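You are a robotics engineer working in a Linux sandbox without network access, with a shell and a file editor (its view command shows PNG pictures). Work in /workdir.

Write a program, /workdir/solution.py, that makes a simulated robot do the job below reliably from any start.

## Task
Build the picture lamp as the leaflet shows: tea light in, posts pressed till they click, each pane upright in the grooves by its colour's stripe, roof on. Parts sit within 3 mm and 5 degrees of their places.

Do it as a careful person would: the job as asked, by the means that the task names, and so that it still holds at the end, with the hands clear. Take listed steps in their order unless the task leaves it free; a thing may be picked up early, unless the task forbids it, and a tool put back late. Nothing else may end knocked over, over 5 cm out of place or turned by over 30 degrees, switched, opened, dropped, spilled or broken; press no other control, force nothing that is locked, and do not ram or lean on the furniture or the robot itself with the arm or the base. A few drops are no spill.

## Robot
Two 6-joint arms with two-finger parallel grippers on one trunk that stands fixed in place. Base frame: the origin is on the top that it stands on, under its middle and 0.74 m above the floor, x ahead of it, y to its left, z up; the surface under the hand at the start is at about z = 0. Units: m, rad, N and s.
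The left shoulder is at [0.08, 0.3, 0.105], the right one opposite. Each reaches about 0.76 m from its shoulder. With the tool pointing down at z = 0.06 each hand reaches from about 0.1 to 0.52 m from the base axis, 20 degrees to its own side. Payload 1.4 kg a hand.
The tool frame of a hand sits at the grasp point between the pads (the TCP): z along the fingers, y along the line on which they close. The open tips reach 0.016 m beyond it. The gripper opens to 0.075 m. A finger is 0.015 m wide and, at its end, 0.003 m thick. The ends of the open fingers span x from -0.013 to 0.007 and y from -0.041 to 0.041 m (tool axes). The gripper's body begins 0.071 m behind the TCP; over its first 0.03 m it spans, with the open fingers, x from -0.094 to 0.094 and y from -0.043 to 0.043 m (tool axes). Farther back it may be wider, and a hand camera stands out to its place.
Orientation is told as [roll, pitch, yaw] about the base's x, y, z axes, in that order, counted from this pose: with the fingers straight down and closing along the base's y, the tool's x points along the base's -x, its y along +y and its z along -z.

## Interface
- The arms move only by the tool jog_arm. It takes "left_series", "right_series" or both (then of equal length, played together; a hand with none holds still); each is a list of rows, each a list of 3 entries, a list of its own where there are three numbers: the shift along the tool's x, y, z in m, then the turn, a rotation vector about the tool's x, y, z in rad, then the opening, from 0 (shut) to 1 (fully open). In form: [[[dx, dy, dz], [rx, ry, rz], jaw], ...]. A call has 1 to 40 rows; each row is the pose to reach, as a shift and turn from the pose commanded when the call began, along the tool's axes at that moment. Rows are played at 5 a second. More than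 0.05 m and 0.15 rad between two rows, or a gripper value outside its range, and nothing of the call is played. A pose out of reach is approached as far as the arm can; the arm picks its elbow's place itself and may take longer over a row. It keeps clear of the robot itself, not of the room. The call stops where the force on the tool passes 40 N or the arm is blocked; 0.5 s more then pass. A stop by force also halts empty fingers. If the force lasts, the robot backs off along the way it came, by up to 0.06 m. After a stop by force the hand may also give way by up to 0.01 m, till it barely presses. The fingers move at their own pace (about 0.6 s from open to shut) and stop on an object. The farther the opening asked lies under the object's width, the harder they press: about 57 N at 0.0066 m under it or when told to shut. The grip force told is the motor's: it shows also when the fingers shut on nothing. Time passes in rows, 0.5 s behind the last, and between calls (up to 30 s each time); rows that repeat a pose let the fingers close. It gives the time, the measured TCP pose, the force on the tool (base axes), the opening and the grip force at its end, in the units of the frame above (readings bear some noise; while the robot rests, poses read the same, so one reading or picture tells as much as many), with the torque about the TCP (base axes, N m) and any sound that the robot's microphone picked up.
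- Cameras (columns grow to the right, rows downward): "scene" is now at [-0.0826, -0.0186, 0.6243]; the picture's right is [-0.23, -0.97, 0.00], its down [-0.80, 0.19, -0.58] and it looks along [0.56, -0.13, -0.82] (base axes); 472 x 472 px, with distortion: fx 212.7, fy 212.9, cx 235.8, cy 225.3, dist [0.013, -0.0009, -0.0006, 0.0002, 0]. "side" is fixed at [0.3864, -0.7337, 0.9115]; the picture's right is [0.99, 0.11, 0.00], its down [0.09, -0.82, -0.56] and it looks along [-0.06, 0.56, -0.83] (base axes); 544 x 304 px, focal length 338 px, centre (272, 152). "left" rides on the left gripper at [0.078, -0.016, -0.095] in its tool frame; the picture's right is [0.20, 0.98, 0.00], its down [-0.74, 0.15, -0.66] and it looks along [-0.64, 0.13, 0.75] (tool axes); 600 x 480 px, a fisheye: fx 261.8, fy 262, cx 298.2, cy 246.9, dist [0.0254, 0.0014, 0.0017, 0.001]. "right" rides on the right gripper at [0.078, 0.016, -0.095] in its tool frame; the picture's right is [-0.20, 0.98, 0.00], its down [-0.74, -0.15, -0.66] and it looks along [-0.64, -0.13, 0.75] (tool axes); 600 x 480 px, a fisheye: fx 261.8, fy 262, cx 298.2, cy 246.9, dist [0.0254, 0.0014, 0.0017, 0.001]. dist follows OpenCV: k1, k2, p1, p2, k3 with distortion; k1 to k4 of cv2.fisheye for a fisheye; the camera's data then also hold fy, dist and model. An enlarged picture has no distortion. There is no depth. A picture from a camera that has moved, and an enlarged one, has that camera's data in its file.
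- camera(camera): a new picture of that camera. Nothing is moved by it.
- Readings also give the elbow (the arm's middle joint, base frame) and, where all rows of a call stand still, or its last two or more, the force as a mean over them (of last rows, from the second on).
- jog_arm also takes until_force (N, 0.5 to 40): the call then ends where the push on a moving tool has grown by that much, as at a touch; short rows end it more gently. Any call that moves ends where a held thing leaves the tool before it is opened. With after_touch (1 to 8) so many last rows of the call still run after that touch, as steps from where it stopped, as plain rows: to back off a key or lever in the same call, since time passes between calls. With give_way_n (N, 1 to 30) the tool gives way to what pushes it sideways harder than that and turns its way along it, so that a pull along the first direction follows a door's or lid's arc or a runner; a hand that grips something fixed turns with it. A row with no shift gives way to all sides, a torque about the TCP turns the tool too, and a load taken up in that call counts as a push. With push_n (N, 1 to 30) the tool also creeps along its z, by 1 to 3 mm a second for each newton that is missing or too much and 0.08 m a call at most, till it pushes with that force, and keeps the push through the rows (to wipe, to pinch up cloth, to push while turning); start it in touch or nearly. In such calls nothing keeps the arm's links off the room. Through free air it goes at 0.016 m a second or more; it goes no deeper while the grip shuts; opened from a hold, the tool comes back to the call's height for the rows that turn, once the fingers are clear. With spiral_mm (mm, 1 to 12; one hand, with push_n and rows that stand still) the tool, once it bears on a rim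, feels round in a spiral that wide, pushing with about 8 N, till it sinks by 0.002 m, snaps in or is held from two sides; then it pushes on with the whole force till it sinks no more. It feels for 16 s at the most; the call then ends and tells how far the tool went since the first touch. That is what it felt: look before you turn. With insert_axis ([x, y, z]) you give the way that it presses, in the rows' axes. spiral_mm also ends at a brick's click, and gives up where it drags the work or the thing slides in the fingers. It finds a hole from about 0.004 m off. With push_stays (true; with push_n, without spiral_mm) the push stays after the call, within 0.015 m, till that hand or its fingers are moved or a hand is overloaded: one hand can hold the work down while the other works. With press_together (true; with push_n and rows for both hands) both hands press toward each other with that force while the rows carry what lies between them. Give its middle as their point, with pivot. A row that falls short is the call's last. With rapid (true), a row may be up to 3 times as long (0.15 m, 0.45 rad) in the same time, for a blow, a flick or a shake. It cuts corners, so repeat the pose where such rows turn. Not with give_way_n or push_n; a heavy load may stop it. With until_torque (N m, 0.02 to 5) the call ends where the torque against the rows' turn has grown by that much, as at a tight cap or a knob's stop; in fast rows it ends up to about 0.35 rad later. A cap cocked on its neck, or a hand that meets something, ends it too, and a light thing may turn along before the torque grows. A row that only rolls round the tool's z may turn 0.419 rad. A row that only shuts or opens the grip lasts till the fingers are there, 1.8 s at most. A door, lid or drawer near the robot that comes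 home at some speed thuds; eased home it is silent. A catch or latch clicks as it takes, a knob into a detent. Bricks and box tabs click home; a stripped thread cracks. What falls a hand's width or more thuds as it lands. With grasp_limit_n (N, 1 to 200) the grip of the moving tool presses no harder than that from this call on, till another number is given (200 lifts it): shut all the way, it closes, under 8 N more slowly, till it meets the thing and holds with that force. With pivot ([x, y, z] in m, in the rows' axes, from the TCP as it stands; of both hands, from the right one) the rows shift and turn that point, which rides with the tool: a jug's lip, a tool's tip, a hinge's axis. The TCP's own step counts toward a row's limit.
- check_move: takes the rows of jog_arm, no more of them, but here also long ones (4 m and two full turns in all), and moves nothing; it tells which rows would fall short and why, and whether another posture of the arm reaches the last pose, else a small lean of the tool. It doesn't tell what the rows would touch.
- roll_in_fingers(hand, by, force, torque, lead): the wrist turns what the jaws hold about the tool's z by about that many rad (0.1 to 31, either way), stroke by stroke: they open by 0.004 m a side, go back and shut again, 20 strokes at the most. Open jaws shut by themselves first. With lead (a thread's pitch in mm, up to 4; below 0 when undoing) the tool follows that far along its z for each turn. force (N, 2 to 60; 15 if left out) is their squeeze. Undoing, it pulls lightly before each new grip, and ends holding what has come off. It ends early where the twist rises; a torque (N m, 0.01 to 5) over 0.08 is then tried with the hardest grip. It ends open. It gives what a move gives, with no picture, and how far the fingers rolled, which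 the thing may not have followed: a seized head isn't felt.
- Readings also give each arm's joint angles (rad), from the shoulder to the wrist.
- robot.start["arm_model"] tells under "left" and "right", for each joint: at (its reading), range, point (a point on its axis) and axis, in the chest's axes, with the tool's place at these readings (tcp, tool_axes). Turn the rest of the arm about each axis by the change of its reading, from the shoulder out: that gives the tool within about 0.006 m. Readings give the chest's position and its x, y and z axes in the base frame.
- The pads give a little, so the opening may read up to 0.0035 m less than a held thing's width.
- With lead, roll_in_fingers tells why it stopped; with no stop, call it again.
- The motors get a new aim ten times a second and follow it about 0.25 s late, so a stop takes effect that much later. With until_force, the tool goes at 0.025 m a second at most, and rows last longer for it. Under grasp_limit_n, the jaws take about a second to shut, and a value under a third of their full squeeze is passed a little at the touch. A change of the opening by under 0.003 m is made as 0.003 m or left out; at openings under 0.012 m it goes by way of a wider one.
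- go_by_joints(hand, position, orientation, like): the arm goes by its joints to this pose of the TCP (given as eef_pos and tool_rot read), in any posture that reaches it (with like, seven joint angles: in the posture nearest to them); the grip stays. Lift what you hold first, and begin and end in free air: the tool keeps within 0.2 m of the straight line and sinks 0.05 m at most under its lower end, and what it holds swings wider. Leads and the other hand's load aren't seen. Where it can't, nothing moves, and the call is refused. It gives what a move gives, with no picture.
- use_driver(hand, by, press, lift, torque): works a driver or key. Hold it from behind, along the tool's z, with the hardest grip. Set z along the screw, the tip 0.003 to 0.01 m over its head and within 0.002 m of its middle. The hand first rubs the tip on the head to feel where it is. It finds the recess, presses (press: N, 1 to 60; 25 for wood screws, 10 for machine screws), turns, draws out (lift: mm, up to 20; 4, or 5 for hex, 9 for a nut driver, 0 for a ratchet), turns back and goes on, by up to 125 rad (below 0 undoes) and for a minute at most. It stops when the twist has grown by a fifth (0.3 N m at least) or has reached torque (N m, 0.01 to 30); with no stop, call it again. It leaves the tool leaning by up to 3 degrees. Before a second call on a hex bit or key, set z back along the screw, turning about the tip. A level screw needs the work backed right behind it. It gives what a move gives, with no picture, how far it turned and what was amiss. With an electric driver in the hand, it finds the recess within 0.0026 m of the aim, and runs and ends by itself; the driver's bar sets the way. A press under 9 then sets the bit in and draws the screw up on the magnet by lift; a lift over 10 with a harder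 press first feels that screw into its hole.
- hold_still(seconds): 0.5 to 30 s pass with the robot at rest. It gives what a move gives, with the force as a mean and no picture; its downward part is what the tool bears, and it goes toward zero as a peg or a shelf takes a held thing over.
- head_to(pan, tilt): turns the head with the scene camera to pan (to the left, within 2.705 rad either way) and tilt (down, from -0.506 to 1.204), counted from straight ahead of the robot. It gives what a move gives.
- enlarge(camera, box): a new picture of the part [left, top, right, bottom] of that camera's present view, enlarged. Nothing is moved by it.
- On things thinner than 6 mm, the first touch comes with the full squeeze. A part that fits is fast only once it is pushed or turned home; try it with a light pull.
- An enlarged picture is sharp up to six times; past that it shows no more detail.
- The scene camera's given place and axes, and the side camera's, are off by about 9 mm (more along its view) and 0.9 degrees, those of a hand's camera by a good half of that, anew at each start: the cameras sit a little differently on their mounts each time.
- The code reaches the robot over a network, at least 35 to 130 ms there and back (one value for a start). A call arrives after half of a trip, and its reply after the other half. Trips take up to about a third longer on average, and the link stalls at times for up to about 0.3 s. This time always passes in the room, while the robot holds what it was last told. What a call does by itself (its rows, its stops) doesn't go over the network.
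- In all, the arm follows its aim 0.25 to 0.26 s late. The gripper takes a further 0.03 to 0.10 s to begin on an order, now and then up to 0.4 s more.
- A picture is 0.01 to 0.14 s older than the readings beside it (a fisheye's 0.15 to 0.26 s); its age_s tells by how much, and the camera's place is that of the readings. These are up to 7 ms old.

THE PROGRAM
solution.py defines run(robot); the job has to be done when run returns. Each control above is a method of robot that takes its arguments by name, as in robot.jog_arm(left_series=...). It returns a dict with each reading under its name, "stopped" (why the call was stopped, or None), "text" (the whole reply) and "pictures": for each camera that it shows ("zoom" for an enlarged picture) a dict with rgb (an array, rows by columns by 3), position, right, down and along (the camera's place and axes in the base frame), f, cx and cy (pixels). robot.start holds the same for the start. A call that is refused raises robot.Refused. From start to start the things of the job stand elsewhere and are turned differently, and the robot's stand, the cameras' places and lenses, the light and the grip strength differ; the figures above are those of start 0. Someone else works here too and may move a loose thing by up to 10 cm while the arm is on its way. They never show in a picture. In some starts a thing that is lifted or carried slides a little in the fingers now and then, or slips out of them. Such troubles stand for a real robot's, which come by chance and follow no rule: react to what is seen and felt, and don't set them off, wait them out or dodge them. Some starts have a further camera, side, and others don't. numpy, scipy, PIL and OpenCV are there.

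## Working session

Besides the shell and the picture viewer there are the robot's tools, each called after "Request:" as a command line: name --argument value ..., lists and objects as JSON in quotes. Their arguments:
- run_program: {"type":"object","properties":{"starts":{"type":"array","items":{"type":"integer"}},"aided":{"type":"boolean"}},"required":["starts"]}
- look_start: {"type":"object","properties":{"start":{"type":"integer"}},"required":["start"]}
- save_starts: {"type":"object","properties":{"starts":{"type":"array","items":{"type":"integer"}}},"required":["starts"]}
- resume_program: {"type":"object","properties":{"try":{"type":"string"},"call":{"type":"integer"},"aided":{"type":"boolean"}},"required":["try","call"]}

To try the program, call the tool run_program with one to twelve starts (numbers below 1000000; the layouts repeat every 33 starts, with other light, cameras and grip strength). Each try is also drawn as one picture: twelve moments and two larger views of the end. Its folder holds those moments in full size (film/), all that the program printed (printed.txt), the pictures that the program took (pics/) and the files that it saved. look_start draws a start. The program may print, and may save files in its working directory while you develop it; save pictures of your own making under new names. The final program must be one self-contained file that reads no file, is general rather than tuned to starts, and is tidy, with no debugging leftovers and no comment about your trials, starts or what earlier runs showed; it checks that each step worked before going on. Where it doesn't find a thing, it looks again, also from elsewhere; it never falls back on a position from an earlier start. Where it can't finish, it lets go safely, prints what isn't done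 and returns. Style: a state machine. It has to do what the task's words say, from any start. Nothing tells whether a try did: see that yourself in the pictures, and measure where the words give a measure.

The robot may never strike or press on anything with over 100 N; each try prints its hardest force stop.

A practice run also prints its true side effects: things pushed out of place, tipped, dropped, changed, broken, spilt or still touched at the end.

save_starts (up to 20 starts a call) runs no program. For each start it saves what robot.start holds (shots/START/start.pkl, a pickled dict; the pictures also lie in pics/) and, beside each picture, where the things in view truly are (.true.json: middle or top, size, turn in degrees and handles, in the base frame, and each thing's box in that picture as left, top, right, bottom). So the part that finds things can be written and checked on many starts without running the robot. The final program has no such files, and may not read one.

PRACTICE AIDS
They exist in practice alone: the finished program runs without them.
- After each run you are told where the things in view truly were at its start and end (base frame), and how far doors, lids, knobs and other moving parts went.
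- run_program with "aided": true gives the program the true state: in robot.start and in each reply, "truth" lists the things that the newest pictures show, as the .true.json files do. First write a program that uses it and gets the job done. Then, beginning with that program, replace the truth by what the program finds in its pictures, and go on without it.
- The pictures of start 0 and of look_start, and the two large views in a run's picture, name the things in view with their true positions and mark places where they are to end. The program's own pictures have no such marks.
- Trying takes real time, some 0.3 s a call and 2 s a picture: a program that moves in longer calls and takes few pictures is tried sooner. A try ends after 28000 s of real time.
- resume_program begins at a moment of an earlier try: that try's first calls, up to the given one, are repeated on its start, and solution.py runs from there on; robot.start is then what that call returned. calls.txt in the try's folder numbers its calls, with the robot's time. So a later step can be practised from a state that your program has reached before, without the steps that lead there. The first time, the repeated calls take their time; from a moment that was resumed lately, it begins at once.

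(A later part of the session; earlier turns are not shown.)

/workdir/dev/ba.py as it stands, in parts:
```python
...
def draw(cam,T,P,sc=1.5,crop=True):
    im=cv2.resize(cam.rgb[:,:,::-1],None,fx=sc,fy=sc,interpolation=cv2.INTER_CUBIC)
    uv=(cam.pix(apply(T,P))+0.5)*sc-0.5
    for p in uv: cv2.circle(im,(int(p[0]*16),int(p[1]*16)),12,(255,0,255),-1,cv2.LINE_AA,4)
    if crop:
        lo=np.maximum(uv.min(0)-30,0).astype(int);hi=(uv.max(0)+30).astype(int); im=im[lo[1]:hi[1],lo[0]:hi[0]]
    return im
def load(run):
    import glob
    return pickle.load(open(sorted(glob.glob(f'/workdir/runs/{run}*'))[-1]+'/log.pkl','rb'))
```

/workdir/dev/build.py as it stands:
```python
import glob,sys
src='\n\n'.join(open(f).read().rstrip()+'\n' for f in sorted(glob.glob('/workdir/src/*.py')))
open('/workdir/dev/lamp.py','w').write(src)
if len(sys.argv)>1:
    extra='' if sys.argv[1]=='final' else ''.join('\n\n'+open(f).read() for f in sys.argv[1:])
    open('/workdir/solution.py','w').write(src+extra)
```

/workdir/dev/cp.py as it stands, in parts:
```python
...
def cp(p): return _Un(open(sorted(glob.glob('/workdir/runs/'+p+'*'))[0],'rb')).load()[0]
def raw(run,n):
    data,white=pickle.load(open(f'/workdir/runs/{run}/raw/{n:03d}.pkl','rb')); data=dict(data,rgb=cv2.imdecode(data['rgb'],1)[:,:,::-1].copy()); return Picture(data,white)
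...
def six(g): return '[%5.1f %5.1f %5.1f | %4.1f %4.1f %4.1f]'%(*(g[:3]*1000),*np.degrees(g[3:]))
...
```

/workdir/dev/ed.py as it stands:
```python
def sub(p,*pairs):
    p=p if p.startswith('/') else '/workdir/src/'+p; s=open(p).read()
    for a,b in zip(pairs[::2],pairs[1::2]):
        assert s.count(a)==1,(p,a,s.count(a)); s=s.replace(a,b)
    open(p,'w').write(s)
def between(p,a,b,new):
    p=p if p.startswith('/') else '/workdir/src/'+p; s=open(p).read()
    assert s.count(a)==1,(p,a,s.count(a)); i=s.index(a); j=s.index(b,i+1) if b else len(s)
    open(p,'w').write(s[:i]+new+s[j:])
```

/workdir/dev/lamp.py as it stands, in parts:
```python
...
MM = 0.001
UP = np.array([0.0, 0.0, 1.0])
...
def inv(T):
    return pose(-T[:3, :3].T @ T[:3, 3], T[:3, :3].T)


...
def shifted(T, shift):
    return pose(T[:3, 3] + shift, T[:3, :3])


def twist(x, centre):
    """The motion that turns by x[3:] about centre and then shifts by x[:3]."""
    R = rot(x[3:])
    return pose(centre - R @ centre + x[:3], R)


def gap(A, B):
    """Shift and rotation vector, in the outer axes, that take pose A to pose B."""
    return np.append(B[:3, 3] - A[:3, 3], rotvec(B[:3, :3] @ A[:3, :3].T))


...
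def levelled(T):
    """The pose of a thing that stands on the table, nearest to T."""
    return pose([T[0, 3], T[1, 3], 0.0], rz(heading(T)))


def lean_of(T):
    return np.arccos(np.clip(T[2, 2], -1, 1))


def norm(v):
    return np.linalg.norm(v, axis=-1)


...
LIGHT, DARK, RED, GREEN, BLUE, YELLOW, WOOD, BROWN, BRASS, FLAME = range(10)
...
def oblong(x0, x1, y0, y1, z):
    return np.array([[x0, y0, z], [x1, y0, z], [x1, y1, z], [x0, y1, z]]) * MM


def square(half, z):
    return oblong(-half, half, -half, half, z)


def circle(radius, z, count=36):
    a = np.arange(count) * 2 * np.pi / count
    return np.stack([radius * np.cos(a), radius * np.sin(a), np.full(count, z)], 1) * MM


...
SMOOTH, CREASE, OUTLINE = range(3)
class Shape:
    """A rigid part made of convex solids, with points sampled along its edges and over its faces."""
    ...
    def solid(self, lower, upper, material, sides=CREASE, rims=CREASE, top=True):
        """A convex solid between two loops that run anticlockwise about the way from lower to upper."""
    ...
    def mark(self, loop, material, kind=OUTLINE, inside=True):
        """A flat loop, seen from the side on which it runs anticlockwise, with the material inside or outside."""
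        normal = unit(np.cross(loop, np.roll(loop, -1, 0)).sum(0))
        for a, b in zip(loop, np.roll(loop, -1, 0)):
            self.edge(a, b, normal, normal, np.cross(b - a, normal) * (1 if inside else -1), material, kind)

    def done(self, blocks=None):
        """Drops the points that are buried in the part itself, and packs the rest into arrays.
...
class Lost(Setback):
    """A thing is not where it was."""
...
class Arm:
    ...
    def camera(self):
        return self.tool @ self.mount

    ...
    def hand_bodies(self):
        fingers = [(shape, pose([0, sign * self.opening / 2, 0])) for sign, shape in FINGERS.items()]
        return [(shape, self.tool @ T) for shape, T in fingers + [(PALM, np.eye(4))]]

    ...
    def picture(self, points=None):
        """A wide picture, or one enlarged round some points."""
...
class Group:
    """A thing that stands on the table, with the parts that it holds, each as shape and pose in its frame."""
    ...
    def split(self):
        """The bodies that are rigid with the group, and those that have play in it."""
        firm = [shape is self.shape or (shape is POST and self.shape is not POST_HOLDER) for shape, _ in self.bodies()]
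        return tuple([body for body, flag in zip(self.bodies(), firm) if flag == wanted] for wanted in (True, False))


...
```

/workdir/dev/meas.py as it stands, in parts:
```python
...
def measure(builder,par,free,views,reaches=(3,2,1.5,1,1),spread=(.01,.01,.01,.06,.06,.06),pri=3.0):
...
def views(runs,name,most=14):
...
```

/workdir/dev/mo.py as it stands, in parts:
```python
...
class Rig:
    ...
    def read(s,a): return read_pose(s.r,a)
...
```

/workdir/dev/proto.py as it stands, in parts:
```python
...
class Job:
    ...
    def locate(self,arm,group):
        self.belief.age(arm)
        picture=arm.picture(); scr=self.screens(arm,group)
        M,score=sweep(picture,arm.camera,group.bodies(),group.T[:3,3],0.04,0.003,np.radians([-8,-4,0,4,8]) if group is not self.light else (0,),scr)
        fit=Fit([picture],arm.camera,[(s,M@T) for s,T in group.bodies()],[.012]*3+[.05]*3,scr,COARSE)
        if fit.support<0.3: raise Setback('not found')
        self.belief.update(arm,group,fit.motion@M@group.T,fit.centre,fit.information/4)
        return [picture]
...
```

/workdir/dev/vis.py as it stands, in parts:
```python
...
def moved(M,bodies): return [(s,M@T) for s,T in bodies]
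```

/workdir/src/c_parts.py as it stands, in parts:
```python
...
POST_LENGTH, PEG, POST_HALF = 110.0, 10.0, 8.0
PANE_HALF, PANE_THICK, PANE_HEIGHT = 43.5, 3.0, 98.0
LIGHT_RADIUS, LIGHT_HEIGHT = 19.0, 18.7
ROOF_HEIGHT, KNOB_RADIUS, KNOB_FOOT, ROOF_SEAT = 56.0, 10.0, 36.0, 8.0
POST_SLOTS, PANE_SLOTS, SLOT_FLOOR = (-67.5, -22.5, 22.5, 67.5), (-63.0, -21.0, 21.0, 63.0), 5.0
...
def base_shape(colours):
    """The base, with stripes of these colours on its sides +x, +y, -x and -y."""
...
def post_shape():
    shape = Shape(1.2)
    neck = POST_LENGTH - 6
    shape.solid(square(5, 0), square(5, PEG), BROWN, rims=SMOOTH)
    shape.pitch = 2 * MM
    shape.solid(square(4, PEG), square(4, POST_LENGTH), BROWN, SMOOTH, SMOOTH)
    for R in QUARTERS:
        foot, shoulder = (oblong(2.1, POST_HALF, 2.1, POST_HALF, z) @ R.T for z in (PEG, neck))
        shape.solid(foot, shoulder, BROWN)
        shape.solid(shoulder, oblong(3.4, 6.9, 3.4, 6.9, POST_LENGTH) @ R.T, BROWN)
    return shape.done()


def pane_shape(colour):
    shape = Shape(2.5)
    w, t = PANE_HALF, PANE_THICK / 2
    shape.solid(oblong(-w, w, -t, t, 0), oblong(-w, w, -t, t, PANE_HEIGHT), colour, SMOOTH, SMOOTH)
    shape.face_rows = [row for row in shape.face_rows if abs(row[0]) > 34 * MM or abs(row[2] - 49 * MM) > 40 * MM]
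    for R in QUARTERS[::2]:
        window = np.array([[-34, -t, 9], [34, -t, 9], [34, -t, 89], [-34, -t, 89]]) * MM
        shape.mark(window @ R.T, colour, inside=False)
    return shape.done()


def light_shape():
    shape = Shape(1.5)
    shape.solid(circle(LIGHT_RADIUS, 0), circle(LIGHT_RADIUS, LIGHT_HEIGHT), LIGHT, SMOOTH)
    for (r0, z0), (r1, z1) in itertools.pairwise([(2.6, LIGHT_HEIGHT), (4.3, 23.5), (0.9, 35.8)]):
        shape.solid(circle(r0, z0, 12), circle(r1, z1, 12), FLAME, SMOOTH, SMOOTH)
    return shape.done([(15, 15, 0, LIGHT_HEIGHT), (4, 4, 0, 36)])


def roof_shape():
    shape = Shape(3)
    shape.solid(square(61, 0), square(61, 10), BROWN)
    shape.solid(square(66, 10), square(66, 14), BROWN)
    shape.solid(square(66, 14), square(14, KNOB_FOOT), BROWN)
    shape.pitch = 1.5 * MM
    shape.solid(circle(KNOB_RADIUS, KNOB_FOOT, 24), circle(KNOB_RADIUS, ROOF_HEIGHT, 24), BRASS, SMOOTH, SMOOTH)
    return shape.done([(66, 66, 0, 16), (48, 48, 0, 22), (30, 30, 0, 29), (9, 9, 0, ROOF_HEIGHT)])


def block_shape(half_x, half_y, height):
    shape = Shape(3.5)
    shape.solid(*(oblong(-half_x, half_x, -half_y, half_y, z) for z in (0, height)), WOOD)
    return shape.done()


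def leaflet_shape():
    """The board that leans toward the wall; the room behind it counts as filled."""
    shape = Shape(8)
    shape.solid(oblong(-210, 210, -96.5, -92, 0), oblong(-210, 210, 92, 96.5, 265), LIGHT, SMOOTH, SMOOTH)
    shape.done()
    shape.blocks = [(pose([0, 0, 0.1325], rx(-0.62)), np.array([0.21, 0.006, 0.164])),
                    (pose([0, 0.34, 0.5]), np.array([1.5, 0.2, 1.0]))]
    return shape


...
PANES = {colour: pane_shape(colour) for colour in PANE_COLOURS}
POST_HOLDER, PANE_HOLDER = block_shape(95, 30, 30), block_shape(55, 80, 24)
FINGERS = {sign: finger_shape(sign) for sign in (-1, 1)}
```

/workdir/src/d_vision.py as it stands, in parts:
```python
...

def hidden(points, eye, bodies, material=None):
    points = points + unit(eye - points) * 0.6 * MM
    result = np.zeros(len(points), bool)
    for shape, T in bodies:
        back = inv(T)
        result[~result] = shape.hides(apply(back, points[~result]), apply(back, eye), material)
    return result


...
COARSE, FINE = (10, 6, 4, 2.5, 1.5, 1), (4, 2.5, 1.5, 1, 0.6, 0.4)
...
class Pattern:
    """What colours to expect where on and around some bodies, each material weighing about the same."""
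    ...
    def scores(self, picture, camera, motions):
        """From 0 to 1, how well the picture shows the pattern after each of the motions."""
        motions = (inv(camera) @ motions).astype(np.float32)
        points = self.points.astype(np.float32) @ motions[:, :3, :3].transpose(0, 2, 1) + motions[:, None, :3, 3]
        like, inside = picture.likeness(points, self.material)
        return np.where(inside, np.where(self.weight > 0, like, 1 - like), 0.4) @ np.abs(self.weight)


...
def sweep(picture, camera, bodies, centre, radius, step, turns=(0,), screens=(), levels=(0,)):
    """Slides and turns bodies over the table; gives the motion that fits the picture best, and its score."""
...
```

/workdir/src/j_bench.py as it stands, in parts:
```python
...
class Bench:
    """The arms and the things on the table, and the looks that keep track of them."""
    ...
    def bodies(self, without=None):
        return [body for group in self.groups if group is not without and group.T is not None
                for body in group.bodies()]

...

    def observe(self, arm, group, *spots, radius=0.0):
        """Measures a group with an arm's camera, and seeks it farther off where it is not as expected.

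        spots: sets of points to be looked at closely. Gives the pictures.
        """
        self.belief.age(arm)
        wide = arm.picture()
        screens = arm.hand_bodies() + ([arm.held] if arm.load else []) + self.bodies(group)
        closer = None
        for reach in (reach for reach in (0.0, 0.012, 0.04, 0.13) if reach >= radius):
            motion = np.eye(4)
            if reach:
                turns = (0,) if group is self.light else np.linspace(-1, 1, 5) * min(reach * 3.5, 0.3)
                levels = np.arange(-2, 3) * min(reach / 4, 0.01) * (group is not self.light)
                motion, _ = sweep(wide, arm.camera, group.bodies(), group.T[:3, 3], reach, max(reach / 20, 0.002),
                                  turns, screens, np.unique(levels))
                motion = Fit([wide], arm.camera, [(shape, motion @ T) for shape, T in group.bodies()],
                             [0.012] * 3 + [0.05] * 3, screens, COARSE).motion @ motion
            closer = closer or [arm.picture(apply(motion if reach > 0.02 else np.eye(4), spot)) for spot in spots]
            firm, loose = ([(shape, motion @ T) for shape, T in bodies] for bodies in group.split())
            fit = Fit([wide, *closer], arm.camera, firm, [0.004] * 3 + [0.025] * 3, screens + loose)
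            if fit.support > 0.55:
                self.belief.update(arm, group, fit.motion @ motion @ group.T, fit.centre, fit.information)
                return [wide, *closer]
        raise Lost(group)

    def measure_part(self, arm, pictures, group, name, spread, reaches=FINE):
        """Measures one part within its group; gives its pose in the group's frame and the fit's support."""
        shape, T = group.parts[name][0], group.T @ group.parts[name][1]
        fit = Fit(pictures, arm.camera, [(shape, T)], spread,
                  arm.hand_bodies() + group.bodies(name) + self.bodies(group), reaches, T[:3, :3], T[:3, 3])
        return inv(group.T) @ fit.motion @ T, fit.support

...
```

View /workdir/out/a.png

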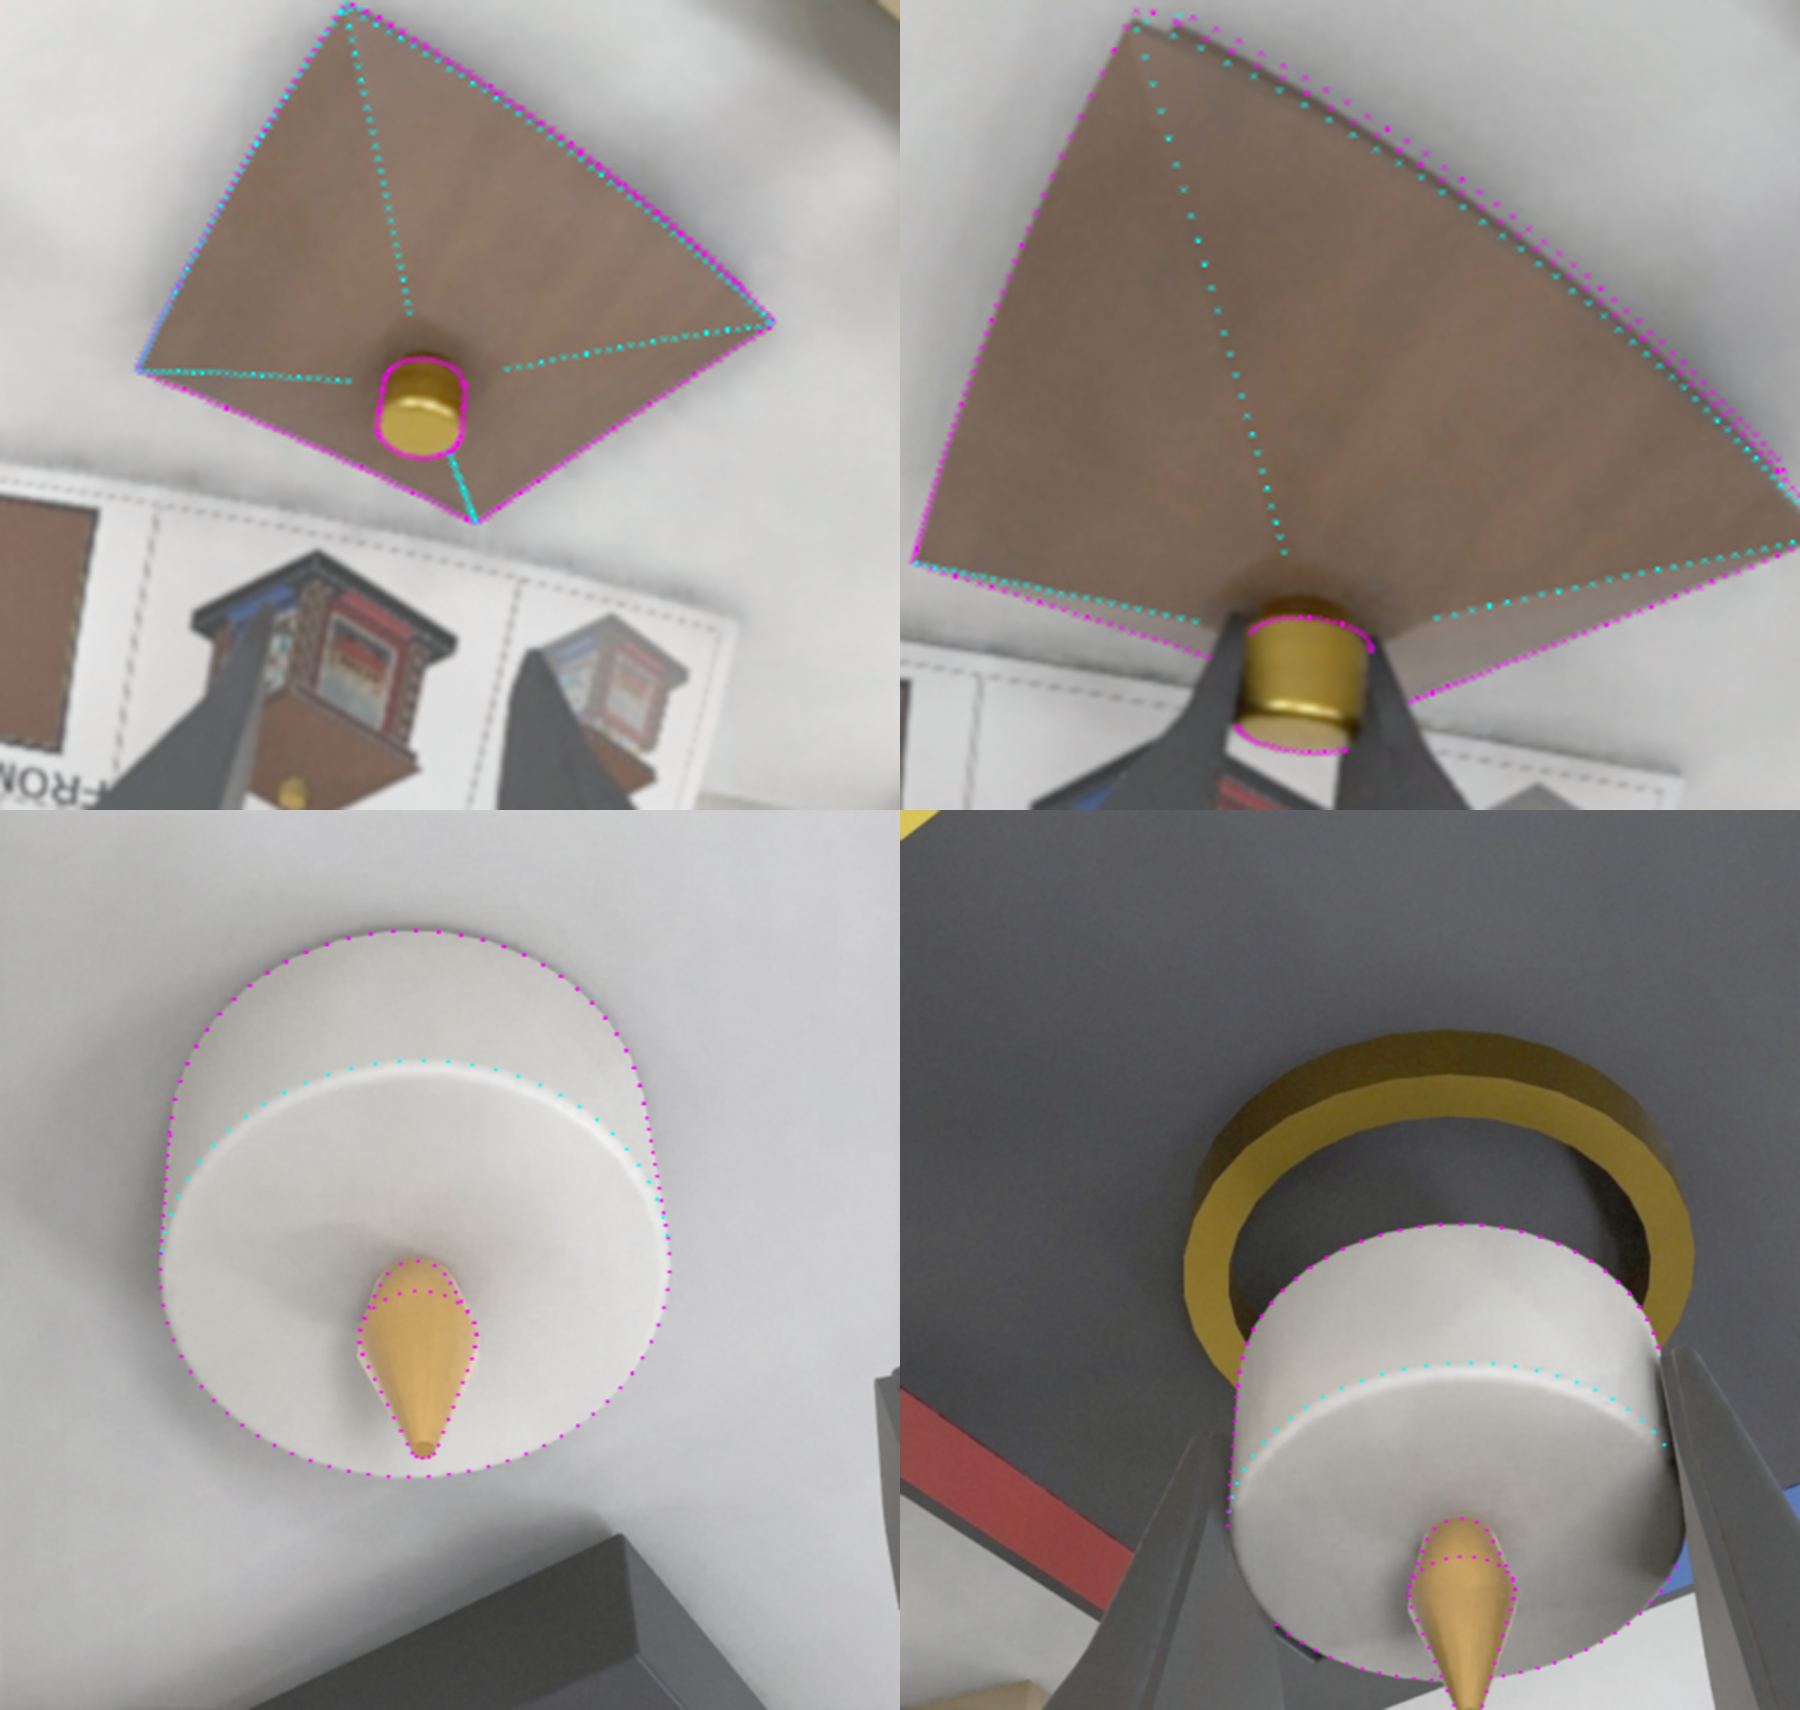

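```bash
cd /workdir && cat > /tmp/a.py <<'E'
exec(open('/workdir/dev/meas.py').read())
def roof(p):
    s=Shape(3); s.solid(square(62,0),square(66,13),BROWN,SMOOTH,SMOOTH); s.solid(square(66,13),square(66,16),BROWN,SMOOTH,SMOOTH); s.solid(square(66,16),square(p['w'],p['z']),BROWN,rims=SMOOTH)
    s.pitch=1.5*MM; s.solid(circle(p['r'],p['k0'],24),circle(p['r'],p['k1'],24),BRASS,SMOOTH,SMOOTH); return s.done()
V=views(['026_start26'],'ROOF')
for v in V: v[2]=shifted(v[2],-UP*2*MM)
p=measure(roof,dict(w=10,z=36,r=10,k0=40,k1=56),['z','r','k0','k1'],V)
for v in V: print(six(gap(levelled(v[2]),v[2])))
ims=[cv2.resize(draw(v[0][0],v[1],[(roof(p),v[2])],v[3])[:270,170:470],(900,810),interpolation=cv2.INTER_CUBIC) for v in V[::2]]
cv2.imwrite('/workdir/out/a.png',np.hstack(ims[:2]))
E
python3 /tmp/a.py; grep "grasp_limit" runs/026_start26/trace.txt
```

```text
med 0.12 in1 0.93 {'z': 36.35, 'r': 10.47, 'k0': 39.61, 'k1': 55.18}
[  0.0   0.0  -2.0 |  0.7 -0.0 -0.0]
[  0.0   0.0  -1.9 |  0.2  0.0  0.0]
[  0.0   0.0  -0.7 | -0.1  0.6 -0.0]
   29 c014    jog left 1 {'grasp_limit_n': 200} F [-5.7, 3.0, 0.4] open 0.0206 {}
```

```bash
cd /workdir && cat > /tmp/e.py <<'E'
exec(open('/workdir/dev/ed.py').read())
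sub('c_parts.py',
'LIGHT_RADIUS, LIGHT_HEIGHT = 19.0, 18.7','LIGHT_RADIUS, LIGHT_HEIGHT = 19.0, 18.4',
'ROOF_HEIGHT, KNOB_RADIUS, KNOB_FOOT, ROOF_SEAT = 56.0, 10.0, 36.0, 8.0','ROOF_HEIGHT, KNOB_RADIUS, SKIRT, SKIRT_HALF = 55.2, 10.6, 13.0, 57.0',
'''    shape.solid(square(5, 0), square(5, PEG), BROWN, rims=SMOOTH)
''','''    shape.solid(square(3, 0), square(5, 2), BROWN, SMOOTH, SMOOTH)
    shape.solid(square(5, 2), square(5, PEG), BROWN, rims=SMOOTH)
''',
'''    shape.face_rows = [row for row in shape.face_rows if abs(row[0]) > 34 * MM or abs(row[2] - 49 * MM) > 40 * MM]''',
'''    shape.face_rows = [row for row in shape.face_rows if abs(row[0]) > 33 * MM or abs(row[2] - 47 * MM) > 39 * MM]''',
'[[-34, -t, 9], [34, -t, 9], [34, -t, 89], [-34, -t, 89]]','[[-32.6, -t, 8.8], [32.6, -t, 8.8], [32.6, -t, 85.2], [-32.6, -t, 85.2]]',
'''    shape.solid(circle(LIGHT_RADIUS, 0), circle(LIGHT_RADIUS, LIGHT_HEIGHT), LIGHT, SMOOTH)
''','''    shape.solid(circle(LIGHT_RADIUS - 1.5, 0), circle(LIGHT_RADIUS, 1.5), LIGHT, SMOOTH, SMOOTH)
    shape.solid(circle(LIGHT_RADIUS, 1.5), circle(LIGHT_RADIUS, LIGHT_HEIGHT), LIGHT, SMOOTH)
''','(4.3, 23.5), (0.9, 35.8)','(4.4, 24.2), (0.9, 36)',
'POST_HOLDER, PANE_HOLDER = block_shape(95, 30, 30), block_shape(55, 80, 24)',
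'''POST_HOLDER = block_shape(94.8, 29.8, 29.8, [(x - 8.65, x + 8.65, -8.65, 8.65) for x in POST_SLOTS])
PANE_HOLDER = block_shape(54.9, 79.9, 23.9, [(-44.3, 44.3, y - 2, y + 2) for y in PANE_SLOTS])''')
between('c_parts.py','def roof_shape():','def leaflet_shape','''def roof_shape():
    shape = Shape(3)
    shape.solid(square(62, 0), square(66, SKIRT), BROWN, SMOOTH, SMOOTH)
    shape.solid(square(66, SKIRT), square(66, 16), BROWN, SMOOTH, SMOOTH)
    shape.solid(square(66, 16), square(10, 36.3), BROWN, rims=SMOOTH)
    shape.pitch = 1.5 * MM
    shape.solid(circle(KNOB_RADIUS, 39.6, 24), circle(KNOB_RADIUS, ROOF_HEIGHT, 24), BRASS, SMOOTH, SMOOTH)
    return shape.done([(66, 66, 0, 18), (48, 48, 0, 24), (30, 30, 0, 30), (9, 9, 0, ROOF_HEIGHT)])


def block_shape(half_x, half_y, height, slots=()):
    shape = Shape(3.5)
    shape.solid(*(oblong(-half_x, half_x, -half_y, half_y, z) for z in (0, height)), WOOD)
    shape.pitch = 6 * MM
    for slot in slots:
        shape.mark(oblong(*slot, height), WOOD, inside=False)
    return shape.done()


''')
between('j_bench.py','    def observe(self','    def measure_part','''    def locate(self, arm, group, picture, screens, radius):
        """The motion that takes a group to where a wide picture shows it, within a radius."""
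        turns = (0,) if group is self.light else np.linspace(-3.5, 3.5, 5) * radius
        levels = (0,) if arm in self.belief.sighted else np.linspace(-0.02, 0.02, 5)
        motion, _ = sweep(picture, arm.camera, group.bodies(), group.T[:3, 3], radius, 0.002, turns, screens, levels)
        return Fit([picture], arm.camera, moved(group.bodies(), motion), [0.01] * 3 + [0.04] * 3, screens,
                   COARSE).motion @ motion

    def observe(self, arm, group, *spots, radius=0.0):
        """Measures a group with an arm's camera, and seeks it farther off where it is not as expected.

        spots: sets of points to be looked at closely. Gives the pictures.
        """
        self.belief.age(arm)
        pictures = [arm.picture()] + [arm.picture(spot) for spot in spots]
        screens = arm.hand_bodies() + ([arm.held] if arm.load else []) + self.bodies(group)
        best = 0.0, None, None
        for reach in (reach for reach in (0.0, 0.012, 0.04) if reach >= radius and best[0] < 0.75):
            motion = self.locate(arm, group, pictures[0], screens, reach) if reach else np.eye(4)
            firm, loose = (moved(bodies, motion) for bodies in group.split())
            fit = Fit(pictures, arm.camera, firm, [0.004] * 3 + [0.025] * 3, screens + loose)
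            seen = fit.motion @ motion @ group.T
            standing = abs(seen[2, 3]) < 0.012 and lean_of(seen) < 0.08 or arm not in self.belief.sighted
            if standing and fit.count > 25 and fit.support > best[0] + 0.03:
                best = fit.support, seen, fit
        support, seen, fit = best
        if support < 0.55:
            raise Lost(group)
        self.belief.update(arm, group, seen, fit.centre, fit.information)
        return pictures

''')
sub('d_vision.py','def hidden(points, eye, bodies, material=None):','''def moved(bodies, motion):
    return [(shape, motion @ T) for shape, T in bodies]


def hidden(points, eye, bodies, material=None):''')
E
python3 /tmp/e.py && python3 dev/build.py && cat > dev/replay.py <<'E'
# replays first looks with perturbed priors
exec(open('/workdir/dev/cp.py').read())
BASE=base_shape([BLUE,GREEN,YELLOW,RED]); rng=np.random.default_rng(0)
class A: load=None
class Bf:
    def age(s,a): pass
    def update(s,arm,g,seen,c,i): s.seen=seen
_F=Fit; last=[]
class Fit(_F):
    def __init__(s,*a,**k): super().__init__(*a,**k); last.append(s)
stats=collections.defaultdict(list)
for run in sorted(sum((glob.glob('/workdir/runs/'+a) for a in sys.argv[1:]),[])):
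    run=run.split('/')[-1]; ds=[pickle.load(open(f,'rb')) for f in sorted(glob.glob('/workdir/runs/'+run+'/fits/*.pkl'))]
    for d,e in zip(ds,ds[1:]):
        if not (d['a'] and d['a'][0]==COARSE) or d['call']!=e['call']: continue
        name=d['bodies'][0][0]; T0=d['bodies'][0][1]; T=e['motion']@e['bodies'][0][1]; p=raw(run,d['pics'][0])
        fix=levelled(T)@inv(T); sc=moved([(eval(n),X) for n,X in d['screens']],fix); cam=fix@d['camera']; T=levelled(T)
        out=[]
        for size in (0,1,1,2,2):
            g=Group(name,eval(name),None,{k:(eval(n),inv(T0)@X) for k,(n,X) in enumerate(d['bodies'][1:])})
            a=rng.random()*6.3; r=[0,rng.uniform(.005,.03),rng.uniform(.05,.1)][size]
            g.T=twist(np.array([r*np.cos(a),r*np.sin(a),0,0,0,rng.uniform(-1,1)*[0,.1,.35][size]]),T[:3,3])@T
            err=twist(rng.normal(size=6)*[0,0,.003,.01,.01,0]*(size>0),T[:3,3])
            arm=A(); arm.camera=err@cam; arm.picture=lambda: p; arm.hand_bodies=lambda: moved(sc,err)
            b=Bench.__new__(Bench); b.belief=Bf(); b.belief.sighted={arm}; b.groups=[]; b.light=g if name=='TEA_LIGHT' else None
            try:
                b.observe(arm,g,radius=.04); S=b.belief.seen; o=norm((S-err@T)[:3,3])*1000
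                ps=Pattern(moved(g.bodies(),S@inv(g.T)),arm.camera[:3,3],arm.hand_bodies()).scores(p,arm.camera,np.eye(4)[None])[0]
                out.append('%5.1f s%.2f/%3d p%.2f'%(o,last[-1].support,last[-1].count,ps)); res='ok' if o<4 else 'WRONG'
                stats[name,res].append((last[-1].support,ps))
            except Lost: out.append('  lost s%.2f       '%last[-1].support); res='lost'
            stats[name,size,res].append((0,0))
            if res=='WRONG' or res=='lost' and size<2: out[-1]+='!'
        if '!' in ''.join(out): print(run,d['call'],name,' | '.join(out),flush=True)
for k in sorted(stats,key=str): print(k,len(stats[k]),np.percentile(stats[k],[0,10,50,100],axis=0).T.round(2).tolist() if len(k)==2 else '')
E
time python3 dev/replay.py '025_*' '026_*'
```

```text
Traceback (most recent call last):
  File "/workdir/dev/replay.py", line 2, in <module>
    exec(open('/workdir/dev/cp.py').read())
    ~~~~^^^^^^^^^^^^^^^^^^^^^^^^^^^^^^^^^^^
  File "<string>", line 3, in <module>
  File "<string>", line 1126, in <module>
NameError: name 'ROOF_SEAT' is not defined

real	0m0.797s
user	0m0.711s
sys	0m0.079s
```

```bash
cd /workdir && wc -l src/*.py dev/*.py
```

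```text
   170 src/a_geometry.py
   145 src/b_shapes.py
   112 src/c_parts.py
   255 src/d_vision.py
   106 src/f_room.py
   176 src/g_arm.py
    79 src/h_world.py
   236 src/i_plans.py
   116 src/j_bench.py
   252 src/l_job.py
    15 dev/aid.py
    57 dev/ba.py
     6 dev/build.py
    20 dev/cp.py
     9 dev/ed.py
    34 dev/errs.py
    17 dev/exp1.py
    23 dev/exp2.py
    16 dev/exp3.py
    45 dev/exp4.py
    33 dev/exp5.py
    58 dev/fingerfit.py
    46 dev/fit_base.py
     8 dev/fits.py
    96 dev/hook.py
    54 dev/kin.py
  1665 dev/lamp.py
    38 dev/meas.py
    88 dev/mo.py
    17 dev/mont.py
    20 dev/plan_all.py
   120 dev/proto.py
    13 dev/raw.py
    35 dev/replay.py
    12 dev/show.py
    74 dev/study.py
    39 dev/study2.py
    13 dev/summ.py
    26 dev/t.py
    13 dev/truth.py
    21 dev/vis.py
  4378 total
```

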